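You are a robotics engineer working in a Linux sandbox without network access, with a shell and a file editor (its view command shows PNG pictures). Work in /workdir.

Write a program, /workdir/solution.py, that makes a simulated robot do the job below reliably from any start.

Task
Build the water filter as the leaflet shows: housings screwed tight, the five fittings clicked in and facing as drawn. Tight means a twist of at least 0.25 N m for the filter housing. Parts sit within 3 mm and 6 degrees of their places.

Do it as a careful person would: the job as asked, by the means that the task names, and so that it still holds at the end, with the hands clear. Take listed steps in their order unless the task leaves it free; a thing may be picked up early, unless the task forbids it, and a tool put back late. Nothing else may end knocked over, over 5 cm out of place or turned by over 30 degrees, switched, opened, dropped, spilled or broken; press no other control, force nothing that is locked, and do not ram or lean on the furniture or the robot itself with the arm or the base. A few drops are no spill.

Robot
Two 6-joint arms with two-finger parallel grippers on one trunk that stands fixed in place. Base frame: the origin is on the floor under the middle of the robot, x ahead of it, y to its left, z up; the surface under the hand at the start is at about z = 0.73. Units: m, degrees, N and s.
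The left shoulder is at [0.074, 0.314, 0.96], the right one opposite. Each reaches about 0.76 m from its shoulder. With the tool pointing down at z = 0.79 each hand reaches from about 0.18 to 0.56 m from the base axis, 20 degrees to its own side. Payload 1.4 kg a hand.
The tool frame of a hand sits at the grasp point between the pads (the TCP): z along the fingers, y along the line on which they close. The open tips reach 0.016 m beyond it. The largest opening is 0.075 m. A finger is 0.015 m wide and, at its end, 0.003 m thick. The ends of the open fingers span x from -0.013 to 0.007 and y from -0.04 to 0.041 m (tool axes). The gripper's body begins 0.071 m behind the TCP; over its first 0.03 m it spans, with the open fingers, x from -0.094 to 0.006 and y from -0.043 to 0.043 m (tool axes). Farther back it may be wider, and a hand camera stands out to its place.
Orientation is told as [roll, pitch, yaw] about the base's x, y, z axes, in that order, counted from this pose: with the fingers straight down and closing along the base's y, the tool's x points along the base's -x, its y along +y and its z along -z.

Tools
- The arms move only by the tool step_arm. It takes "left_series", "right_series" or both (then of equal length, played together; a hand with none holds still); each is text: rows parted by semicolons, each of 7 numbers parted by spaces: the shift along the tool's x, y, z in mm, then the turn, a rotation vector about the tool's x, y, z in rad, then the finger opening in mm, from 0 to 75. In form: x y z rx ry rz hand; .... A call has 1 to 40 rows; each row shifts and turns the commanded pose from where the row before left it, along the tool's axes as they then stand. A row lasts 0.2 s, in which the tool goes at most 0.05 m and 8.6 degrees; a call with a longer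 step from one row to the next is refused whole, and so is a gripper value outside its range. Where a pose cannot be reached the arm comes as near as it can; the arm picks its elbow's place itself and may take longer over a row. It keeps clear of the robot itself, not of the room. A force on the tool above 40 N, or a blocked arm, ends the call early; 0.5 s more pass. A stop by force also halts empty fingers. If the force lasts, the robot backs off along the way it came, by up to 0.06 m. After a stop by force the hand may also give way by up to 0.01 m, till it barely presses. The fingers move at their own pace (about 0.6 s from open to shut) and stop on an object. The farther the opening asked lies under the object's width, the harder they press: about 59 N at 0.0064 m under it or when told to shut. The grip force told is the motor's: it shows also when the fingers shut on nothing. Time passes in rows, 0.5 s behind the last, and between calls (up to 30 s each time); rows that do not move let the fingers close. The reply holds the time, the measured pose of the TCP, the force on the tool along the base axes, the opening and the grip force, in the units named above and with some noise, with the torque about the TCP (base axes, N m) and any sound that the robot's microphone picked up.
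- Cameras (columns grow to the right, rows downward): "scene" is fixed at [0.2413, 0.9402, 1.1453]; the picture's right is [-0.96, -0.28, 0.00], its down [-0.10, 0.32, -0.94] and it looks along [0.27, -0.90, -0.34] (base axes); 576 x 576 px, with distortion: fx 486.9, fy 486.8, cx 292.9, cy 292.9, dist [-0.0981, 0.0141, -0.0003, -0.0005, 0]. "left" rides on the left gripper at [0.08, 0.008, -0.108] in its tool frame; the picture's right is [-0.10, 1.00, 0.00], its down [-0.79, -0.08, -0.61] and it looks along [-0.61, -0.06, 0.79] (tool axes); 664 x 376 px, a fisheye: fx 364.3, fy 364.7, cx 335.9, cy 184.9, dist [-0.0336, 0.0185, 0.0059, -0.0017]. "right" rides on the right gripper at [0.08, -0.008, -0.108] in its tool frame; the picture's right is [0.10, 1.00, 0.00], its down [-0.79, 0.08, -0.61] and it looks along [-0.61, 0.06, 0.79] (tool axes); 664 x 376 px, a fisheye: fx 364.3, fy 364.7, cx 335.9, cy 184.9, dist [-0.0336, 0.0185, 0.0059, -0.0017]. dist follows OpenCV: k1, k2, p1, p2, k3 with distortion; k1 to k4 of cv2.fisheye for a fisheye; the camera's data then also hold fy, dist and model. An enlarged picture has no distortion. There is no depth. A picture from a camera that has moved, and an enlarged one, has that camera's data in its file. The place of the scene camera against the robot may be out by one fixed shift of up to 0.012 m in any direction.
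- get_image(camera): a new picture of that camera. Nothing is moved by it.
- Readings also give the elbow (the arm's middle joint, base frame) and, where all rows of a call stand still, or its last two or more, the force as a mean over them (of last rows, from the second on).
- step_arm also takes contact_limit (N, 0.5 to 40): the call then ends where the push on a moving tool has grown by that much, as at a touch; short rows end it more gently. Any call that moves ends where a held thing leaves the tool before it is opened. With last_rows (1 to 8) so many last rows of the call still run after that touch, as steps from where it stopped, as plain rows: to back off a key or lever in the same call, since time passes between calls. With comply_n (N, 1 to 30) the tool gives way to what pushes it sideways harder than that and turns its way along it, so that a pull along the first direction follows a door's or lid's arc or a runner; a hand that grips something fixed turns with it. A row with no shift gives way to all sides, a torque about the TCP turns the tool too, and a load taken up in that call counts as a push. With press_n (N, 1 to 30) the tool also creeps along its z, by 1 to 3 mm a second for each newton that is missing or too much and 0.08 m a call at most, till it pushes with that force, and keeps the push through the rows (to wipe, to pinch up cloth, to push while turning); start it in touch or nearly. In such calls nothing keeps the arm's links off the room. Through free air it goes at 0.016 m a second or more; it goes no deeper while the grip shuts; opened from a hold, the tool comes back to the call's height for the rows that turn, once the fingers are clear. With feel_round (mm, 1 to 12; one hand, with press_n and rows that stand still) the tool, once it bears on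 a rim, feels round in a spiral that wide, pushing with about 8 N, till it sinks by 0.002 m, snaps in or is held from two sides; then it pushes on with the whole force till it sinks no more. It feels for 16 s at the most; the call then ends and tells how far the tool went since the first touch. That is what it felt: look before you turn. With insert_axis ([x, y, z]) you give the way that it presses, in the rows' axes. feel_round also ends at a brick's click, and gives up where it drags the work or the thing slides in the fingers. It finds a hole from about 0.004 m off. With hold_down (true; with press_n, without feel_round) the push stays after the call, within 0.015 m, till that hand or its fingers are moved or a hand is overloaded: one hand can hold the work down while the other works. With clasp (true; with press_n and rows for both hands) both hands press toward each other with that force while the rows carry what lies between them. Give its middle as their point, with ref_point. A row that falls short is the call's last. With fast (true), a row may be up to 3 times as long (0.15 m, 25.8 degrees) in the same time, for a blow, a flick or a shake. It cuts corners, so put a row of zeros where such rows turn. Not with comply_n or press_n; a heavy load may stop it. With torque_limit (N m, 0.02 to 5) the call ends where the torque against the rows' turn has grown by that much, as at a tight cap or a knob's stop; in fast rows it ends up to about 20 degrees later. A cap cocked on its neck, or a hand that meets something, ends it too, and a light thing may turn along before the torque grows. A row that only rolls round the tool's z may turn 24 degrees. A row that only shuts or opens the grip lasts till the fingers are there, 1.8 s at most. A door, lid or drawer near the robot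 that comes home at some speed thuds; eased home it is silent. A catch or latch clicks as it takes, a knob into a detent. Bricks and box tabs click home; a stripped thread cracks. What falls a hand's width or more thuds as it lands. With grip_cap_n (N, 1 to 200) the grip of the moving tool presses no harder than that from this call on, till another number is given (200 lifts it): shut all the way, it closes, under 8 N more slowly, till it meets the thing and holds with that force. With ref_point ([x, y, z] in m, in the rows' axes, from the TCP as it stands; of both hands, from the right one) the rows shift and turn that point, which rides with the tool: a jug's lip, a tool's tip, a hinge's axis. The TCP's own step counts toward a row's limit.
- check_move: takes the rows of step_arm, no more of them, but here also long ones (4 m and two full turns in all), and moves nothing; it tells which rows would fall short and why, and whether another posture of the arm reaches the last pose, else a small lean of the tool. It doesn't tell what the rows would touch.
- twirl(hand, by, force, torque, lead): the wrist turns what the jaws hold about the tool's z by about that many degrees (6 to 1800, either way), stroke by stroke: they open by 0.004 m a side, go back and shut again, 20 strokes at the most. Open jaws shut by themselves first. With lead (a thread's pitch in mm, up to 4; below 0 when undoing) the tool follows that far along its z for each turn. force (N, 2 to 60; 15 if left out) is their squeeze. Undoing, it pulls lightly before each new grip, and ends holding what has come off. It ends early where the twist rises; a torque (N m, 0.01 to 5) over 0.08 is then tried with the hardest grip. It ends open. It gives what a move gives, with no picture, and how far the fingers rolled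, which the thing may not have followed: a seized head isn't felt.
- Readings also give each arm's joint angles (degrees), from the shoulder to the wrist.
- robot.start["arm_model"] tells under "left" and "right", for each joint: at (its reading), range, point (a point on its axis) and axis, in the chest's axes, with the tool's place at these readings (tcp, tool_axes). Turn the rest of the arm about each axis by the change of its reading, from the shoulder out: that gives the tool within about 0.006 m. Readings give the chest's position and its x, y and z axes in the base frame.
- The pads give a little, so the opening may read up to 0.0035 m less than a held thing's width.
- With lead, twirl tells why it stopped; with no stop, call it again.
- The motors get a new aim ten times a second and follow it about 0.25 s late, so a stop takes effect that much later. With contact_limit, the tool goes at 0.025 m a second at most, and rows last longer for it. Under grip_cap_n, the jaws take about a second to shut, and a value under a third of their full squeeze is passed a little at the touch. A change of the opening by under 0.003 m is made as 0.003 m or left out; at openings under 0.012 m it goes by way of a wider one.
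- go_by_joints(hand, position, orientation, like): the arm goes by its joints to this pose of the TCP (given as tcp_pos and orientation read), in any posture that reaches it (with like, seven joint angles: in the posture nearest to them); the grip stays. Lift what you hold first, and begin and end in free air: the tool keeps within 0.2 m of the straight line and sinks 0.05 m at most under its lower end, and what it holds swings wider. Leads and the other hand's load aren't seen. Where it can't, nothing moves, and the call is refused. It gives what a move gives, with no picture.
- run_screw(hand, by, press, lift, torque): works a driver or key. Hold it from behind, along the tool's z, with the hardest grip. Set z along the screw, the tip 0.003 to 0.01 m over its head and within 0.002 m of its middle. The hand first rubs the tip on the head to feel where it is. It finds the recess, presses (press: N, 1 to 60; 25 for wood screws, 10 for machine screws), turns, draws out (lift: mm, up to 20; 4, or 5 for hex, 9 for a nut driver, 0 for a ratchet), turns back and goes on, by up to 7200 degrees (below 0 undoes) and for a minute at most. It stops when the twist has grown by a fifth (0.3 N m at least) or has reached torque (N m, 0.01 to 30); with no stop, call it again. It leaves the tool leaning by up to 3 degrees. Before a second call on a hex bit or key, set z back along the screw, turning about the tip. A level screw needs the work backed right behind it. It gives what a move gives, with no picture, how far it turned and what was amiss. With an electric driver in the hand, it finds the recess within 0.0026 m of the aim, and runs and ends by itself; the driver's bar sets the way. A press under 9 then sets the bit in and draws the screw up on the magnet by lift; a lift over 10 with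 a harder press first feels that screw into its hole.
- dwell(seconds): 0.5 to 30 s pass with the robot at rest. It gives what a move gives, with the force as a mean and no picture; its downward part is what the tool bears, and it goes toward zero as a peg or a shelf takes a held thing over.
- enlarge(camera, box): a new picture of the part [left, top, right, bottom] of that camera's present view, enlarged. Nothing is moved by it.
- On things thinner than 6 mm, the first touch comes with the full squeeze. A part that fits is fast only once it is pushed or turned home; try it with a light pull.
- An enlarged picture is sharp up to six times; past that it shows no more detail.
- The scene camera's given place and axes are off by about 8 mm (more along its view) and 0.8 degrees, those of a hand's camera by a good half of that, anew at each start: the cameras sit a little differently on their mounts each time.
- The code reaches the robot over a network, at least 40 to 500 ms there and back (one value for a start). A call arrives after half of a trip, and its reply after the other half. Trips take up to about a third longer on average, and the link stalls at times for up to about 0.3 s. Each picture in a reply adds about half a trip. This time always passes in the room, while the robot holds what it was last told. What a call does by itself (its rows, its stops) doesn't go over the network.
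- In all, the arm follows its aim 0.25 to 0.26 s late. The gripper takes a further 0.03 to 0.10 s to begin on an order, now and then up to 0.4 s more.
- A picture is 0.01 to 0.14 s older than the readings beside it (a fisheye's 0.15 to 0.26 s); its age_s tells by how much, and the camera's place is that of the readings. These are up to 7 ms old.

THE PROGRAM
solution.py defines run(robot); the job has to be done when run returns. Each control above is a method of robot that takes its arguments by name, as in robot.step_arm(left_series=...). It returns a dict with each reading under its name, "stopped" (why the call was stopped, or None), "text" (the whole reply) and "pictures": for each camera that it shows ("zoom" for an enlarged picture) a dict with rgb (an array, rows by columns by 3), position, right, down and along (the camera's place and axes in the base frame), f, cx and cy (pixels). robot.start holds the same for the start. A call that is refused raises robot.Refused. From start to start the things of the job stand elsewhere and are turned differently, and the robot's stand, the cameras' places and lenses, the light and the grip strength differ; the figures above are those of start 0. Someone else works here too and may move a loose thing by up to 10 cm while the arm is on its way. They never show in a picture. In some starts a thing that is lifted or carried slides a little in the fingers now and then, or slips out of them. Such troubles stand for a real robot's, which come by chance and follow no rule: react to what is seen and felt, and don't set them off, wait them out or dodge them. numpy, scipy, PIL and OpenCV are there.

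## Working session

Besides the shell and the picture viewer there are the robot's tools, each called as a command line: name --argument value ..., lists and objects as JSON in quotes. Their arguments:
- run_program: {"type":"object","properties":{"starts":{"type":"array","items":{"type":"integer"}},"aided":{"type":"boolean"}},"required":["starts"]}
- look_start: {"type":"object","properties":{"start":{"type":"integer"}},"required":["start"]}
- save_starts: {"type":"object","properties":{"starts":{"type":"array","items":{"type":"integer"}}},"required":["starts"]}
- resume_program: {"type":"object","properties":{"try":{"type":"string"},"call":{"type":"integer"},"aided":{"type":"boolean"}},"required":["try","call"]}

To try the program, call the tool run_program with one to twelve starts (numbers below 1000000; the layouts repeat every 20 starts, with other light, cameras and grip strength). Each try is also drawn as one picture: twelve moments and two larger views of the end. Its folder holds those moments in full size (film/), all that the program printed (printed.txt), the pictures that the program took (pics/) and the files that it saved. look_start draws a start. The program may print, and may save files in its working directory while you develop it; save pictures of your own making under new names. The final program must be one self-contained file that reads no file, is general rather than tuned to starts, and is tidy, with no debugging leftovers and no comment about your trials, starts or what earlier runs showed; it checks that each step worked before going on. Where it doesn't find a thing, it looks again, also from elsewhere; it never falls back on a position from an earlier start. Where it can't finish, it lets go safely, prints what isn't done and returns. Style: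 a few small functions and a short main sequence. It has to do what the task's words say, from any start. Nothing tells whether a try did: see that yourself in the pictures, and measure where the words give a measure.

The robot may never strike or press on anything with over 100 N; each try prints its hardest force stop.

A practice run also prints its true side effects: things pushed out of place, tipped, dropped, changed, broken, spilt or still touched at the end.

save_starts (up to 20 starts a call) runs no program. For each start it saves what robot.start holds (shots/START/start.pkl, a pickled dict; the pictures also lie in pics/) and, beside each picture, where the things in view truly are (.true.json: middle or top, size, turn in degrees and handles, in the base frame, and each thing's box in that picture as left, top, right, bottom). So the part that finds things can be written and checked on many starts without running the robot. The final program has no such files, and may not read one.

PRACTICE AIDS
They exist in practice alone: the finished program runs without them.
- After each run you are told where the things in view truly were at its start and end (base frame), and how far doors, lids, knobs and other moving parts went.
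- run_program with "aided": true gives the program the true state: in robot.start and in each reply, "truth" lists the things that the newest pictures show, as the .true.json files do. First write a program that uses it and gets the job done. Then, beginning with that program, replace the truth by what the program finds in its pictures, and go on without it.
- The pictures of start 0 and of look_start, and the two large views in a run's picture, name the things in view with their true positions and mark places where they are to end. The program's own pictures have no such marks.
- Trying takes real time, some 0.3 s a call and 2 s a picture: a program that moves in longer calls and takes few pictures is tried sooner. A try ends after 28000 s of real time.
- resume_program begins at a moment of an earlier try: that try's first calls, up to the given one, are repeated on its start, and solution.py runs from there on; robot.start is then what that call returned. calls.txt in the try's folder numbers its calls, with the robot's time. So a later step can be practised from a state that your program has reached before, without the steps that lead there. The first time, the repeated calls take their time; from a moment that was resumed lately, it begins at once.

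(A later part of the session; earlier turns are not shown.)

```bash
cd /workdir && wc -l src/*.py && cat src/s1.py src/s2.py
```

```text
  339 src/s1.py
  289 src/s2.py
  138 src/s3.py
  226 src/s4.py
  113 src/s5.py
  181 src/s6.py
  355 src/s7.py
 1641 total
"""Build the water filter of the leaflet. Lengths are in mm, angles in degrees, forces in N.

The arms' readings are some millimetres and degrees out, so each hand finds its true place by laying a model of
the filter's base onto its camera's pictures. Parts are found, and measured in the grip, in the same way.
"""
import itertools
import re
from contextlib import suppress
from dataclasses import dataclass, replace
from functools import lru_cache

import cv2
import numpy as np
from scipy.linalg import block_diag
from scipy.spatial import ConvexHull
from scipy.spatial.transform import Rotation


class Trouble(Exception):
    """A step did not work."""


# ---------------------------------------------------------------- poses


def frame(position=(0, 0, 0), turn=(0, 0, 0)):
    """A 4x4 pose from a position and a rotation vector."""
    pose = np.eye(4)
    pose[:3, :3] = cv2.Rodrigues(np.radians(np.asarray(turn, float)))[0]
    pose[:3, 3] = position
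    return pose


def carry(pose, points):
    return np.asarray(points, float) @ pose[:3, :3].T + pose[:3, 3]


def inverse(pose):
    return np.linalg.inv(pose)


def nudged(pose, step):
    """The pose shifted by step[:3] and turned about its own origin by step[3:], in outer axes."""
    moved = frame(turn=step[3:]) @ pose
    moved[:3, 3] = pose[:3, 3] + step[:3]
    return moved


def raised(pose, height):
    return frame((0, 0, height)) @ pose


def turned_by(pose, angle):
    return pose @ frame(turn=(0, 0, angle))


def yaw_of(pose):
    return np.degrees(np.arctan2(-pose[0, 1], pose[1, 1]))


def upright(pose):
    return frame(pose[:3, 3], (0, 0, yaw_of(pose)))


def between(start, end):
    """The step for which nudged(start, step) is end."""
    turn = Rotation.from_matrix(end[:3, :3] @ start[:3, :3].T).as_rotvec(degrees=True)
    return np.r_[end[:3, 3] - start[:3, 3], turn]


def slopes_of(poses_of, x, step=0.01):
    """How each of the poses that poses_of(x) gives moves with each entry of x."""
    moved = np.array([poses_of(x + step * unit) for unit in np.eye(len(x))])
    change = (moved - poses_of(x)) / step
    spin = np.degrees(change[..., :3, :3] @ moved[..., :3, :3].swapaxes(-1, -2))
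    return np.concatenate([change[..., :3, 3], spin[..., (2, 0, 1), (1, 2, 0)]], axis=-1).transpose(1, 2, 0)


def along(poses, pace):
    """Poses on straight lines through these, at most pace mm and a fifth as many degrees apart."""
    for start, goal in zip(poses, poses[1:]):
        step = between(start, goal)
        count = int(np.ceil(max(np.linalg.norm(step[:3]), 5 * np.linalg.norm(step[3:])) / pace))
        for k in range(1, count + 1):
            yield nudged(start, step * k / count)


# ---------------------------------------------------------------- shapes


class Shape:
    """The edges that a thing shows, and the convex solids with which it hides and meets others."""

    def __init__(self):
        self.edges = np.zeros((0, 6))
        self.skin = np.zeros((0, 3))
        self.flanks, self.solids = [], []

    def line(self, a, b, spacing=4):
        a, b = np.array(a, float), np.array(b, float)
        length = np.linalg.norm(b - a)
        count = max(1, int(length / spacing))
        points = a + np.outer((np.arange(count) + 0.5) / count, b - a)
        self.edges = np.vstack([self.edges, np.hstack([points, np.tile((b - a) / length, (count, 1))])])
        return self

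    def loop(self, corners, spacing=4):
        for a, b in zip(corners, np.roll(corners, 1, axis=0)):
            self.line(a, b, spacing)
        return self

    def circle(self, radius, z, at=np.eye(4)):
        angle = np.linspace(0, 2 * np.pi, int(np.clip(2 * radius, 16, 48)), endpoint=False)
        c, s, zero = np.cos(angle), np.sin(angle), 0 * angle
        points = carry(at, np.c_[radius * c, radius * s, zero + z])
        self.edges = np.vstack([self.edges, np.hstack([points, np.c_[-s, c, zero] @ at[:3, :3].T])])
        return self

    def lump(self, corners):
        """A solid round these corners, without edges to look for."""
        planes = np.unique(ConvexHull(corners).equations.round(6), axis=0) * (1, 1, 1, -1)
        self.solids.append((planes, None))
        spans = [np.linspace(low, high, 2 + int((high - low) / 9)) for low, high in zip(corners.min(0), corners.max(0))]
        points = np.stack(np.meshgrid(*spans), axis=-1).reshape(-1, 3)
        depth = (planes[:, 3] - points @ planes[:, :3].T).min(1)
        self.skin = np.vstack([self.skin, corners, points[np.abs(depth) < 3]])
        return self

    def box(self, low, high, spacing=4):
        (x0, y0, z0), (x1, y1, z1) = low, high
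        plan = [(x0, y0), (x1, y0), (x1, y1), (x0, y1)]
        for z in (z0, z1):
            self.loop([(x, y, z) for x, y in plan], spacing)
        for x, y in plan:
            self.line((x, y, z0), (x, y, z1), spacing)
        return self.lump(corners_of(low, high))

    def turned(self, profile, bore=0, at=np.eye(4), rims=True):
        """A solid of revolution from its (radius, z) outline, bottom to top."""
        for radius, z in profile * rims:
            self.circle(radius, z, at)
        for (r0, z0), (r1, z1) in zip(profile, profile[1:]):
            if z1 > z0:
                self.flanks.append((r0, z0, r1, z1, at))
                hollow = cone_planes(bore + 1, z0 - 9, bore + 1, z1 + 9, at) if bore else None
                self.solids.append((cone_planes(r0, z0, r1, z1, at), hollow))
                for radius, z in np.linspace((r0, z0), (r1, z1), 2 + int((z1 - z0) / 8)):
                    self.skin = np.vstack([self.skin, Shape().circle(radius, z, at).edges[::2, :3]])
        if bore:
            self.circle(bore, profile[0][1], at).circle(bore, profile[-1][1], at)
        return self

    def outline(self, eye):
        """Edge points with their directions, the flanks' included, as seen from eye."""
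        found = [self.edges]
        for r0, z0, r1, z1, at in self.flanks:
            x, y, z = carry(inverse(at), eye)
            cosine = (r0 + (r1 - r0) * (z - z0) / (z1 - z0)) / max(np.hypot(x, y), 1e-6)
            if abs(cosine) < 1 and z1 - z0 > 3:
                for angle in np.arctan2(y, x) + np.arccos(cosine) * np.array([1, -1]):
                    out = np.array([np.cos(angle), np.sin(angle), 0])
                    ends = carry(at, [out * r0 + (0, 0, z0), out * r1 + (0, 0, z1)])
                    found.append(Shape().line(*ends, spacing=3).edges)
        return np.vstack(found)

    def hides(self, points, eye, margin=-0.4):
        """Which points lie behind this shape, grown by margin."""
        hidden = np.zeros(len(points), bool)
        for planes, hollow in self.solids:
            enter, leave = crossing(planes, points, eye, margin)
            enter, leave = np.maximum(enter, 0), np.minimum(leave, 1)
            struck = enter < leave
            if hollow is not None:
                start, end = crossing(hollow, points, eye, -margin - 1)
                struck &= (start > enter) | (end < leave)
            hidden |= struck
        return hidden

    def distances(self, points):
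        """Roughly how far each point lies outside this shape."""
        return np.min([(points @ planes[:, :3].T - planes[:, 3]).max(1) for planes, _ in self.solids], axis=0)


def corners_of(low, high):
    return np.array(list(itertools.product(*zip(low, high))), float)


def cone_planes(r0, z0, r1, z1, at):
    angle = np.linspace(0, 2 * np.pi, 24, endpoint=False)
    slope = (r1 - r0) / (z1 - z0)
    sides = np.c_[np.cos(angle), np.sin(angle), np.full(24, -slope), np.full(24, r0 - slope * z0)]
    planes = np.vstack([sides / np.hypot(1, slope), [0, 0, 1, z1], [0, 0, -1, -z0]])
    normals = planes[:, :3] @ at[:3, :3].T
    return np.c_[normals, planes[:, 3] + normals @ at[:3, 3]]


def crossing(planes, points, eye, margin):
    """Where the rays from the points to the eye enter and leave a convex solid (0 to 1)."""
    room = planes[:, 3] + margin - points @ planes[:, :3].T
    rate = (eye - points) @ planes[:, :3].T
    share = room / np.where(np.abs(rate) < 1e-9, 1e-9, rate)
    return np.where(rate < 0, share, -np.inf).max(1), np.where(rate >= 0, share, np.inf).min(1)


# ---------------------------------------------------------------- pictures

GAMMA = 1.8


class Picture:
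    def __init__(self, data, pose):
        self.data, self.pose, self.blockers = data, pose, []
        self.rgb = cv2.GaussianBlur(np.asarray(data["rgb"], np.float32), (0, 0), 0.7)
        self.edge_maps = lru_cache(lambda blur: edge_maps(self.rgb, blur))

    def project(self, points):
        """Pixels of points that are given in the camera's own frame."""
        data = self.data
        side = np.maximum(np.hypot(points[..., 0], points[..., 1]), 1e-9)
        if data.get("model") == "fisheye":
            angle = np.arctan2(side, points[..., 2])
            out = angle * np.polyval(np.r_[data["dist"][::-1], 1], np.minimum(angle, 1.3) ** 2)
        else:
            out = side / np.maximum(points[..., 2], 1e-3)
        focus = data["f"], data.get("fy", data["f"])
        return points[..., :2] * (out / side)[..., None] * focus + (data["cx"], data["cy"])

    def within(self, pixels, border=3):
        return np.all((pixels > border) & (pixels < np.array(self.rgb.shape[1::-1]) - 1 - border), axis=-1)

    def sample(self, pixels):
        flat = pixels.reshape(len(pixels), -1, 2).astype(np.float32)
        values = cv2.remap(self.rgb, flat[..., 0], flat[..., 1], cv2.INTER_LINEAR, borderMode=cv2.BORDER_REPLICATE)
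        return values.reshape(pixels.shape[:-1] + (3,))

    def colours(self, points):
        """The picture's colours at these places, and whether it shows them."""
        pixels = self.project(carry(inverse(self.pose), points))
        shown = self.within(pixels)
        for other, place, margin in self.blockers:
            shown &= ~other.hides(carry(inverse(place), points), carry(inverse(place), self.pose[:3, 3]), margin)
        return self.sample(pixels), shown

    def visible(self, shape, pose, blockers=()):
        """The edges that the shape shows at this pose, in its own frame; blockers are (shape, pose, margin)."""
        eye = self.pose[:3, 3]
        edges = shape.outline(carry(inverse(pose), eye))
        edges = edges[self.within(self.project(carry(inverse(self.pose) @ pose, edges[:, :3])))]
        for other, place, margin in [(shape, pose, -0.4), *blockers]:
            into = inverse(place)
            edges = edges[~other.hides(carry(into @ pose, edges[:, :3]), carry(into, eye), margin)]
        return edges


def pixels_and_normals(picture, edges, pose):
    pixels = picture.project(carry(pose, edges[:, :3]))
    along = picture.project(carry(pose, edges[:, :3] + 0.1 * edges[:, 3:])) - pixels
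    along /= np.maximum(np.linalg.norm(along, axis=1, keepdims=True), 1e-9)
    return pixels, along[:, ::-1] * (-1, 1)


def nearest_edges(picture, pixels, normals, reach):
    """For each pixel, how far along its normal the picture has an edge, and how clear that is (0 to 1)."""
    offsets = np.arange(-reach - 1.5, reach + 1.6, 0.5)
    line = pixels[:, None] + offsets[:, None] * normals[:, None]
    aside = 1.2 * normals[:, None, ::-1] * (1, -1)
    light = sum(picture.sample(line + k * aside) for k in (-1, 0, 1)) / 3
    light = 255 * (light / 255) ** GAMMA
    steep = np.linalg.norm((light[:, 2:] - light[:, :-2]) / (light.mean(1, keepdims=True) + 25), axis=2)
    before, middle, after = steep[:, :-2], steep[:, 1:-1], steep[:, 2:]
    clear = middle ** 2 / (middle ** 2 + 0.05 ** 2)
    merit = (middle >= before) * (middle >= after) * clear * middle ** 0.3 * np.exp(-(offsets[2:-2] / reach) ** 2)
    pick = np.arange(len(pixels)), merit.argmax(1)
    fine = (after[pick] - before[pick]) / np.maximum(2 * middle[pick] - before[pick] - after[pick], 1e-6)
    return offsets[2:-2][pick[1]] + 0.25 * np.clip(fine, -1, 1), clear[pick] * (merit[pick] > 0)


def fit(sights, poses_of, doubt, start=None, reaches=(8, 6, 4, 3, 2, 2, 2)):
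    """Lay edges onto pictures. Each sight is (picture, edges); poses_of(x) gives their poses in the cameras'
    frames for the unknowns x, which are expected round zero with the covariance doubt.
    Returns x, its covariance and, for each sight, how much of its edges was met and of how much."""
    belief = np.linalg.inv(doubt)
    x = np.zeros(len(doubt)) if start is None else start
    couplings = slopes_of(poses_of, x)
    for reach in reaches:
        normal, right, met = belief.copy(), -belief @ x, []
        for (picture, edges), pose, coupling in zip(sights, poses_of(x), couplings):
            if not len(edges):
                met.append((0, 0))
                continue
            pixels, normals = pixels_and_normals(picture, edges, pose)
            moved = [picture.project(carry(nudged(pose, step), edges[:, :3])) for step in 0.01 * np.eye(6)]
            slopes = ((moved - pixels) * normals).sum(2).T / 0.01 @ coupling
            miss, clear = nearest_edges(picture, pixels, normals, reach)
            weight = clear * picture.within(pixels) / (1 + (2.5 * miss / reach) ** 2)
            normal += slopes.T @ (slopes * weight[:, None])
            right += slopes.T @ (weight * miss)
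            worth = 1 - 0.7 * np.abs(edges[:, 5])
            met.append((worth @ ((clear > 0.3) & (np.abs(miss) < 1.2)), worth.sum()))
        x = x + np.linalg.solve(normal, right)
    return x, np.linalg.inv(normal), np.array(met)


def share_of(met):
    """The share of edges that were met; a few alone do not count for much."""
    return met[:, 0].sum() / max(20, met[:, 1].sum())


def edge_maps(rgb, blur):
    """Edge strength for each of eight normal directions."""
    dx, dy = (cv2.Sobel(np.log(rgb + 25), cv2.CV_32F, i, 1 - i) / 8 for i in (1, 0))
    total = (dx ** 2 + dy ** 2).sum(2)
    maps = []
    for angle in np.arange(8) * np.pi / 8:
        power = ((dx * np.cos(angle) + dy * np.sin(angle)) ** 2).sum(2)
        strength = ((power / (total + 1e-9)) ** 4 * total / (total + 0.05 ** 2)).astype(np.float32)
        maps.append(cv2.GaussianBlur(strength, (0, 0), blur) - cv2.GaussianBlur(strength, (0, 0), 4 * blur))
    return np.array(maps)


def edge_scores(picture, edges, poses, blur=2):
    """How well the edges lie on the picture's for each of many poses in the camera's frame."""
    maps, scores = picture.edge_maps(blur), []
    for batch in np.array_split(poses, 1 + len(poses) * len(edges) // 200000):
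        points = edges[:, :3] @ batch[:, :3, :3].transpose(0, 2, 1) + batch[:, None, :3, 3]
        pixels = picture.project(points)
        along = picture.project(points + edges[:, 3:] @ batch[:, :3, :3].transpose(0, 2, 1)) - pixels
        way = np.round(np.arctan2(along[..., 0], -along[..., 1]) * 8 / np.pi).astype(int) % 8
        inside = picture.within(pixels)
        column, row = np.moveaxis(np.round(pixels * inside[..., None]).astype(int), -1, 0)
< truncated lines 340-346 >
...uct(*(np.arange(-(e // s), e // s + 1) * s for e, s in ranges))), float)


# ---------------------------------------------------------------- the robot's build

CHEST = frame((0, 0, 960))
DOWNWARD = frame(turn=(0, 180, 0))
LINKS = [((20, 0, 0), (0, 1, 0)), ((0, 0, 264), (0, 1, 0)), ((-60, 0, 245), (0, 1, 0))]
JOINT_LOW, JOINT_HIGH = np.array([-148, -88, 30, -88, 2, -118]), np.array([173, 118, 175, 88, 178, 118])
CAMERA_MOUNT = {"left": frame((80, 7.8, -107), (-28.42, -31.37, 91.75)),
                "right": frame((79.9, -7.8, -107.7), (-30.57, -27.72, 81.1))}
FINGER_BACK = [(5.9, 3.14, 12.4), (6.0, 5.06, 1.4), (6.0, 7.37, -11.6), (6.8, 13.94, -29.6), (6.8, 21.5, -47.6)]
FINGER_FRONT = [(-12.7, 0.77, 10.4), (-22.1, 0.77, -1.6), (-29.6, 0.77, -13.6), (-37.1, 0.77, -25.6)]
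FINGERTIP, HAND_MIDDLE = np.array([3.8, 0, 18.2]), (-44, 0, -110)
OPEN = 75


def hand_pose(position, lean=0, heading=0, roll=0):
    """A tool pose with the fingers leaning from straight down toward the heading."""
    return frame(position, (0, 0, heading)) @ frame(turn=(roll, 0, 0)) @ frame(turn=(0, -lean, 0)) @ DOWNWARD


@lru_cache
def gripper(width):
    """The hand's shape in its tool frame, with the edges of the fingers that its own camera sees."""
    shape = Shape().lump(corners_of((-94, -43, -200), (6, 43, -62)))
    for side in (1, -1):
        def placed(points):
            return (np.array(points) + (0, width / 2, 0)) * (1, side, 1)
        for curve in (FINGER_BACK, FINGER_FRONT)[:1 + (width > 30)]:
            for a, b in zip(placed(curve), placed(curve)[1:]):
                shape.line(a, b, 2.5)
        shape.line(*placed([(3.8, 0.5, 18.2), (3.8, 2, 18.2)]), 0.5)
        knuckle = [(6, 0, -12), (-29, 0, -12), (6, 7.5, -12), (-29, 5, -12)]
        shape.lump(placed(knuckle + [(6, 0, 16), (-9, 0, 16), (6, 3, 16), (-9, 3, 16)]))
        shape.lump(placed(knuckle + [(6, 0, -66), (-66, 0, -66), (6, 28, -66), (-66, 20, -66)]))
    return shape


CAMERA_CORNERS = corners_of((68, -24, -134), (102, 24, -100))
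CAMERA_BODY = Shape().lump(np.vstack([CAMERA_CORNERS, corners_of((0, -15, -190), (6, 15, -130))]))
HAND_SKIN = np.vstack([gripper(OPEN).skin, CAMERA_BODY.skin])


def chain(joints, side):
    """The TCP's pose in the chest's frame at six joint angles, with each joint's axis and a point on it."""
    links = [((60, 300 * side, 0), (0, 0, -side)), *LINKS, ((0, 0, 73.5), (-side, 0, 0)), ((0, 0, 0), (0, 0, -side))]
    pose, axes, points = np.eye(4), [], []
    for (offset, axis), angle in zip(links, joints - np.array([0, 0, 0, 0, 90, 0])):
        pose = pose @ frame(offset, np.multiply(axis, angle))
        axes.append(pose[:3, :3] @ axis)
        points.append(pose[:3, 3])
    return pose @ frame((44.1, 0, 166.8)), np.array(axes), np.array(points)


def solve_joints(pose, side):
    """The joint angles, elbow up, for a TCP pose in the chest's frame; beyond its reach the arm is stretched out."""
    wrist = carry(pose, (-44.1, 0, -166.8)) - (60, 300 * side, 0)
    swing = np.degrees(np.arctan2(wrist[1], wrist[0]))
    into = frame(turn=(0, 0, -swing))
    pitch, bend, spin = Rotation.from_matrix((into @ pose)[:3, :3]).as_euler("YXZ", degrees=True)
    out, _, up = carry(into, wrist) - (20, 0, 0) - carry(frame(turn=(0, pitch, 0)), (0, 0, 73.5))
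    upper, fore = 264, np.hypot(60, 245)
    span = np.clip(np.hypot(out, up), upper - fore + 0.01, upper + fore - 0.01)
    shoulder = np.degrees(np.arctan2(out, up) - np.arccos((upper ** 2 + span ** 2 - fore ** 2) / (2 * upper * span)))
    elbow = np.degrees(np.arccos((span ** 2 - upper ** 2 - fore ** 2) / (2 * upper * fore)) + np.arctan2(60, 245))
    flex = (pitch - shoulder - elbow + 180) % 360 - 180
    return np.array([-side * swing, shoulder, elbow, flex, 90 - side * bend, -side * spin])


def levers(joints, side, point=(0, 0, 0)):
    """The lever that a downward force on a point of the tool has about each joint."""
    pose, axes, points = chain(joints, side)
    return (np.cross(carry(pose, point) - points, (0, 0, -1)) * axes).sum(1)


def weight_levers(joints, side):
    return levers(joints, side, HAND_MIDDLE) / 300


# ---------------------------------------------------------------- one arm

# What is unknown of an arm: where it stands against the filter's base (6), its joints' zeros (6), their sag (6)
# and a local rest (6). Until the base is found, it is thought of as in the middle of the robot's reach.
ERROR_MEAN = np.r_[-520, 0, -775, 0, -0.7, 0, np.zeros(6), 0, 0.1, 0.7, 1.3, 0.2, 0, np.zeros(6)]
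ERROR_SPREAD = np.r_[25, 40, 8, 0.4, 0.4, 4, 0.6, 0.6, 0.7, 3.5, 2, 2, 0.01, 0.4, 0.5, 0.6, 0.3, 0.01, np.full(6, 0.13)]
BACKLASH, GIVE = np.array([0.17, 0, 0, 0.03, 0.04, 0.04]), np.array([0.06, 0.06, 0.06, 0, 0, 0])
FRICTION = np.array([0.42, 0.98, 0.55, 0.55, 0.38, 0.4])
RUN_UP = np.array([0.9, 1, 1, 1, 1.2, 1])
SMALLEST_TURN = np.array([0.04, 0.04, 0.05, 0.07, 0.08, 0.1])
STIFFNESS = 1000 * np.radians([80, 80, 80, 10, 10, 10])  # N mm for each degree
MOST_STRAIN = 28  # a joint that lags farther behind its aim counts as blocked


def leeway(joints):
    """How far the joint nearest to one of its limits is from it."""
    return min(*(joints - JOINT_LOW), *(JOINT_HIGH - joints))


def halted(reply):
    """Why a call ended early or fell short, if it did."""
    return reply.get("stopped") or next((note for key, note in reply.items() if "out of reach" in key), None)


class Stopped(Trouble):
    """A move ended early."""


class Arm:
    """Moves a hand to true poses: it keeps an estimate of the readings' errors and of the joints' friction."""

    def __init__(self, robot, name, sounds):
        self.robot, self.name, self.side, self.sounds = robot, name, 1 if name == "left" else -1, sounds
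        self.mount, self.lens = CAMERA_MOUNT[name], robot.start["pictures"][name]
        self.errors, self.doubt = ERROR_MEAN.copy(), np.diag(ERROR_SPREAD ** 2)
        self.bias, self.friction = np.zeros(6), FRICTION
        self.joints = self.aim = np.delete(robot.start[f"{name}_joint angles"], 2)
        self.command, self.opening = chain(self.aim, self.side)[0], OPEN
        self.adrift, self.placed = True, False
        self.read(robot.start)

    def ask(self, control, **arguments):
        """Call one of the robot's controls, and note what is heard of catches that take or let go."""
        reply = control(**arguments)
        self.sounds.extend(re.findall("snap|pop", reply.get("heard", "")))
        return reply

    def read(self, reply):
        told = frame(np.multiply(reply[f"{self.name}_tcp_pos"], 1000))
        told[:3, :3] = Rotation.from_euler("xyz", reply[f"{self.name}_orientation"], degrees=True).as_matrix()
        motors = solve_joints(inverse(CHEST) @ told @ DOWNWARD, self.side)
        if halted(reply):
            self.aim, self.command, self.adrift = motors, chain(motors, self.side)[0], True
        self.lead = self.aim - self.bias - motors
        self.joints = motors - GIVE * self.lead - BACKLASH * np.tanh(self.lead / 0.2)
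        self.weight = weight_levers(self.joints, self.side)
        self.width, self.reply = 1000 * reply[f"{self.name}_width"], reply

    def forget(self, angle):
        """The local part of the errors fades as the joints turn."""
        keep = np.r_[np.ones(18), np.full(6, np.exp(-0.15 - angle / 25))]
        self.errors = self.errors * keep
        self.doubt = self.doubt * np.outer(keep, keep) + np.diag((1 - keep ** 2) * ERROR_SPREAD ** 2)

    def true_joints(self, errors):
        _, zeros, sag, rest = errors.reshape(4, 6)
        return self.joints + zeros + rest + sag * self.weight

    def pose_with(self, errors):
        return nudged(CHEST, errors[:6]) @ chain(self.true_joints(errors), self.side)[0]

    @property
    def pose(self):
        return self.pose_with(self.errors)

    def own(self, pose):
        """A pose that is given in the robot's own frame."""
        return nudged(CHEST, self.errors[:6]) @ inverse(CHEST) @ pose

    def joints_for(self, goal):
        stand, zeros, sag, rest = self.errors.reshape(4, 6)
        joints = plain = solve_joints(inverse(nudged(CHEST, stand)) @ goal, self.side) - zeros - rest
        for _ in range(2):
            joints = plain - sag * weight_levers(joints, self.side)
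        return joints

    def path(self, poses, pace):
        return [self.joints_for(pose) for pose in along(poses, pace)]

    def drive(self, aims, rest=2, **options):
        """Send the motors through these joint aims, a row for each, and then let them rest."""
        rows = []
        for aim in aims:
            for pose in along([self.command, chain(aim, self.side)[0]], 40):
                row = between(np.eye(4), inverse(self.command) @ pose)
                shift, turn = row[:3].round(1), np.radians(row[3:]).round(4)
                rows.append(" ".join(f"{value:.4f}" for value in (*shift, *turn, self.opening)))
                self.command = self.command @ frame(shift, np.degrees(turn))
            self.aim = aim
        rows += [f"0 0 0 0 0 0 {self.opening:.1f}"] * rest
        for first in range(0, len(rows), 40):
            reply = self.ask(self.robot.step_arm, **{f"{self.name}_series": ";".join(rows[first:][:40])}, **options)
            if halted(reply):
                break
        self.read(reply)
        if halted(reply):
            raise Stopped(f"the {self.name} arm was held up ({halted(reply)})")

    def follow(self, path, free=True):
        """Go through these joint angles, leading each joint by its friction. In free air the lead is learned,
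        and the motors are eased at the end so that nothing creeps."""
        last, ways, aims = self.joints, np.zeros(6), []
        self.forget(np.abs(path[-1] - last).max())
        for joints in path:
            moves = np.abs(joints - last) > SMALLEST_TURN
            ways = np.where(moves, np.sign(joints - last), ways)
            aims = aims or [last + self.bias + 0.9 * ways * self.friction]
            last = np.where(moves, joints, last)
            aims.append(last + self.bias + ways * self.friction)
        self.drive(aims + [aims[-1]] * 2 + [last + self.bias] * free, rest=0)
        if free:
            surprise = np.clip(last - self.joints, -0.8, 0.8) * np.abs(ways)
            self.bias = self.bias + 0.25 * surprise
            self.friction = np.clip(self.friction + 0.06 * ways * surprise, 0.5 * FRICTION, 2 * FRICTION)

    def move(self, *goals, pace=25, free=True):
        self.follow(self.path([self.pose, *goals], pace) or [self.joints], free)

    def lower(self, goal, height=12):
        """Come down onto a pose in free air. Joints stick and jump over small angles, so each is given a run-up."""
        top = raised(goal, height)
        down = [self.joints_for(top), *self.path([top, goal], max(3.1, height / 10))]
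        travel = down[-1] - down[0]
        ways = np.where(np.abs(travel) > 0.3, np.sign(travel), 1)
        extra = ways * np.maximum(RUN_UP - ways * travel, 0)
        path = self.path([self.pose, top], 12)[:-1]
        path += [joints - extra * left for joints, left in zip(down, np.linspace(1, 0, len(down)))]
        self.follow(path)

    def settle(self, goal, allowed, height=12):
        """Come down onto a pose again and again, till the hand stops within the allowed distances of it."""
        for attempt in range(10):
            self.lower(goal, 10 if attempt else height)
            if np.linalg.norm(between(goal, self.pose)[:3] / allowed) < 1 + attempt / 8:
                break

    def strain(self, point, force):
        """How far the motors' aims must lead for the hand to put this force on a point."""
        _, axes, points = chain(self.true_joints(self.errors), self.side)
        into = inverse(nudged(CHEST, self.errors[:6]))
        return (np.cross(carry(into, point) - points, into[:3, :3] @ force) * axes).sum(1) / STIFFNESS

    def rub(self, pose, point, offsets, force):
        """Slide a point that the hand holds through these offsets from a pose, bearing down on it lightly."""
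        last, aims = self.joints_for(frame(offsets[0]) @ pose), []
        for offset, step in zip(offsets[1:], np.diff(offsets, axis=0)):
            joints = self.joints_for(frame(offset) @ pose)
            drag = 0.5 * step / np.linalg.norm(step) - (0, 0, 1)
            lead = 0.8 * self.friction * np.clip((joints - last) / SMALLEST_TURN, -1, 1)
            aims.append(joints + self.bias + lead + self.strain(point, force * drag))
            last = joints
        self.drive(aims, rest=0)

    def push(self, pose, point, force):
        """From a pose in touch, press down on a point and let off again."""
        start, lead = self.joints_for(pose) + self.bias, self.strain(point, (0, 0, -force))
        full = start + lead * min(1, MOST_STRAIN / np.abs(lead).max())
        with suppress(Stopped):
            self.drive([*np.linspace(start, full, 6)[1:], full, *np.linspace(full, start, 5)[1:]], rest=0)
        self.ease()

    def ease(self):
        """Take the strain off the motors where the hand stands."""
        for _ in range(3):
            before = self.joints
            self.drive(np.linspace(self.aim, self.joints + self.bias, 4)[1:], rest=1)
            if np.abs(self.joints - before).max() < 0.3:
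                break

    def reset_aim(self):
        """Set the motors' aim afresh, a little higher up in free air: after a stop it is not known exactly."""
        aim = self.joints_for(raised(self.pose, 5))
        command = chain(aim, self.side)[0]
        told = CHEST @ command @ DOWNWARD
        angles = Rotation.from_matrix(told[:3, :3]).as_euler("xyz", degrees=True)
        with suppress(self.robot.Refused):
            reply = self.ask(self.robot.go_by_joints, hand=self.name, position=(told[:3, 3] / 1000).tolist(),
                             orientation=angles.tolist(), like=np.insert(aim, 2, 0).tolist())
            self.aim, self.command, self.adrift = aim, command, False
            self.read(reply)
            self.drive([])

    def grip(self, opening, force=200):
        self.opening = opening
        self.drive([], rest=7, grip_cap_n=force)

    def picture(self):
        return Picture(self.ask(self.robot.get_image, camera=self.name)["pictures"][self.name], self.pose @ self.mount)

    def find_mount(self):
        """Measure how the camera sits on the hand, from the fingers in its picture."""
        picture, hand = self.picture(), gripper(round(self.width, 1))
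        edges, steps = picture.visible(hand, self.pose), grid(*[(12, 1.5)] * 3, *[(0, 1)] * 3)

        def seen(step):
            return [inverse(nudged(CAMERA_MOUNT[self.name], step))]
        best = steps[edge_scores(picture, edges, np.array([seen(step)[0] for step in steps]), 3).argmax()]
        step, _, met = fit([(picture, edges)], seen, np.diag([3.3] * 3 + [0.27] * 3) ** 2, best)
        self.mount = inverse(seen(step)[0])
        return share_of(met)
```

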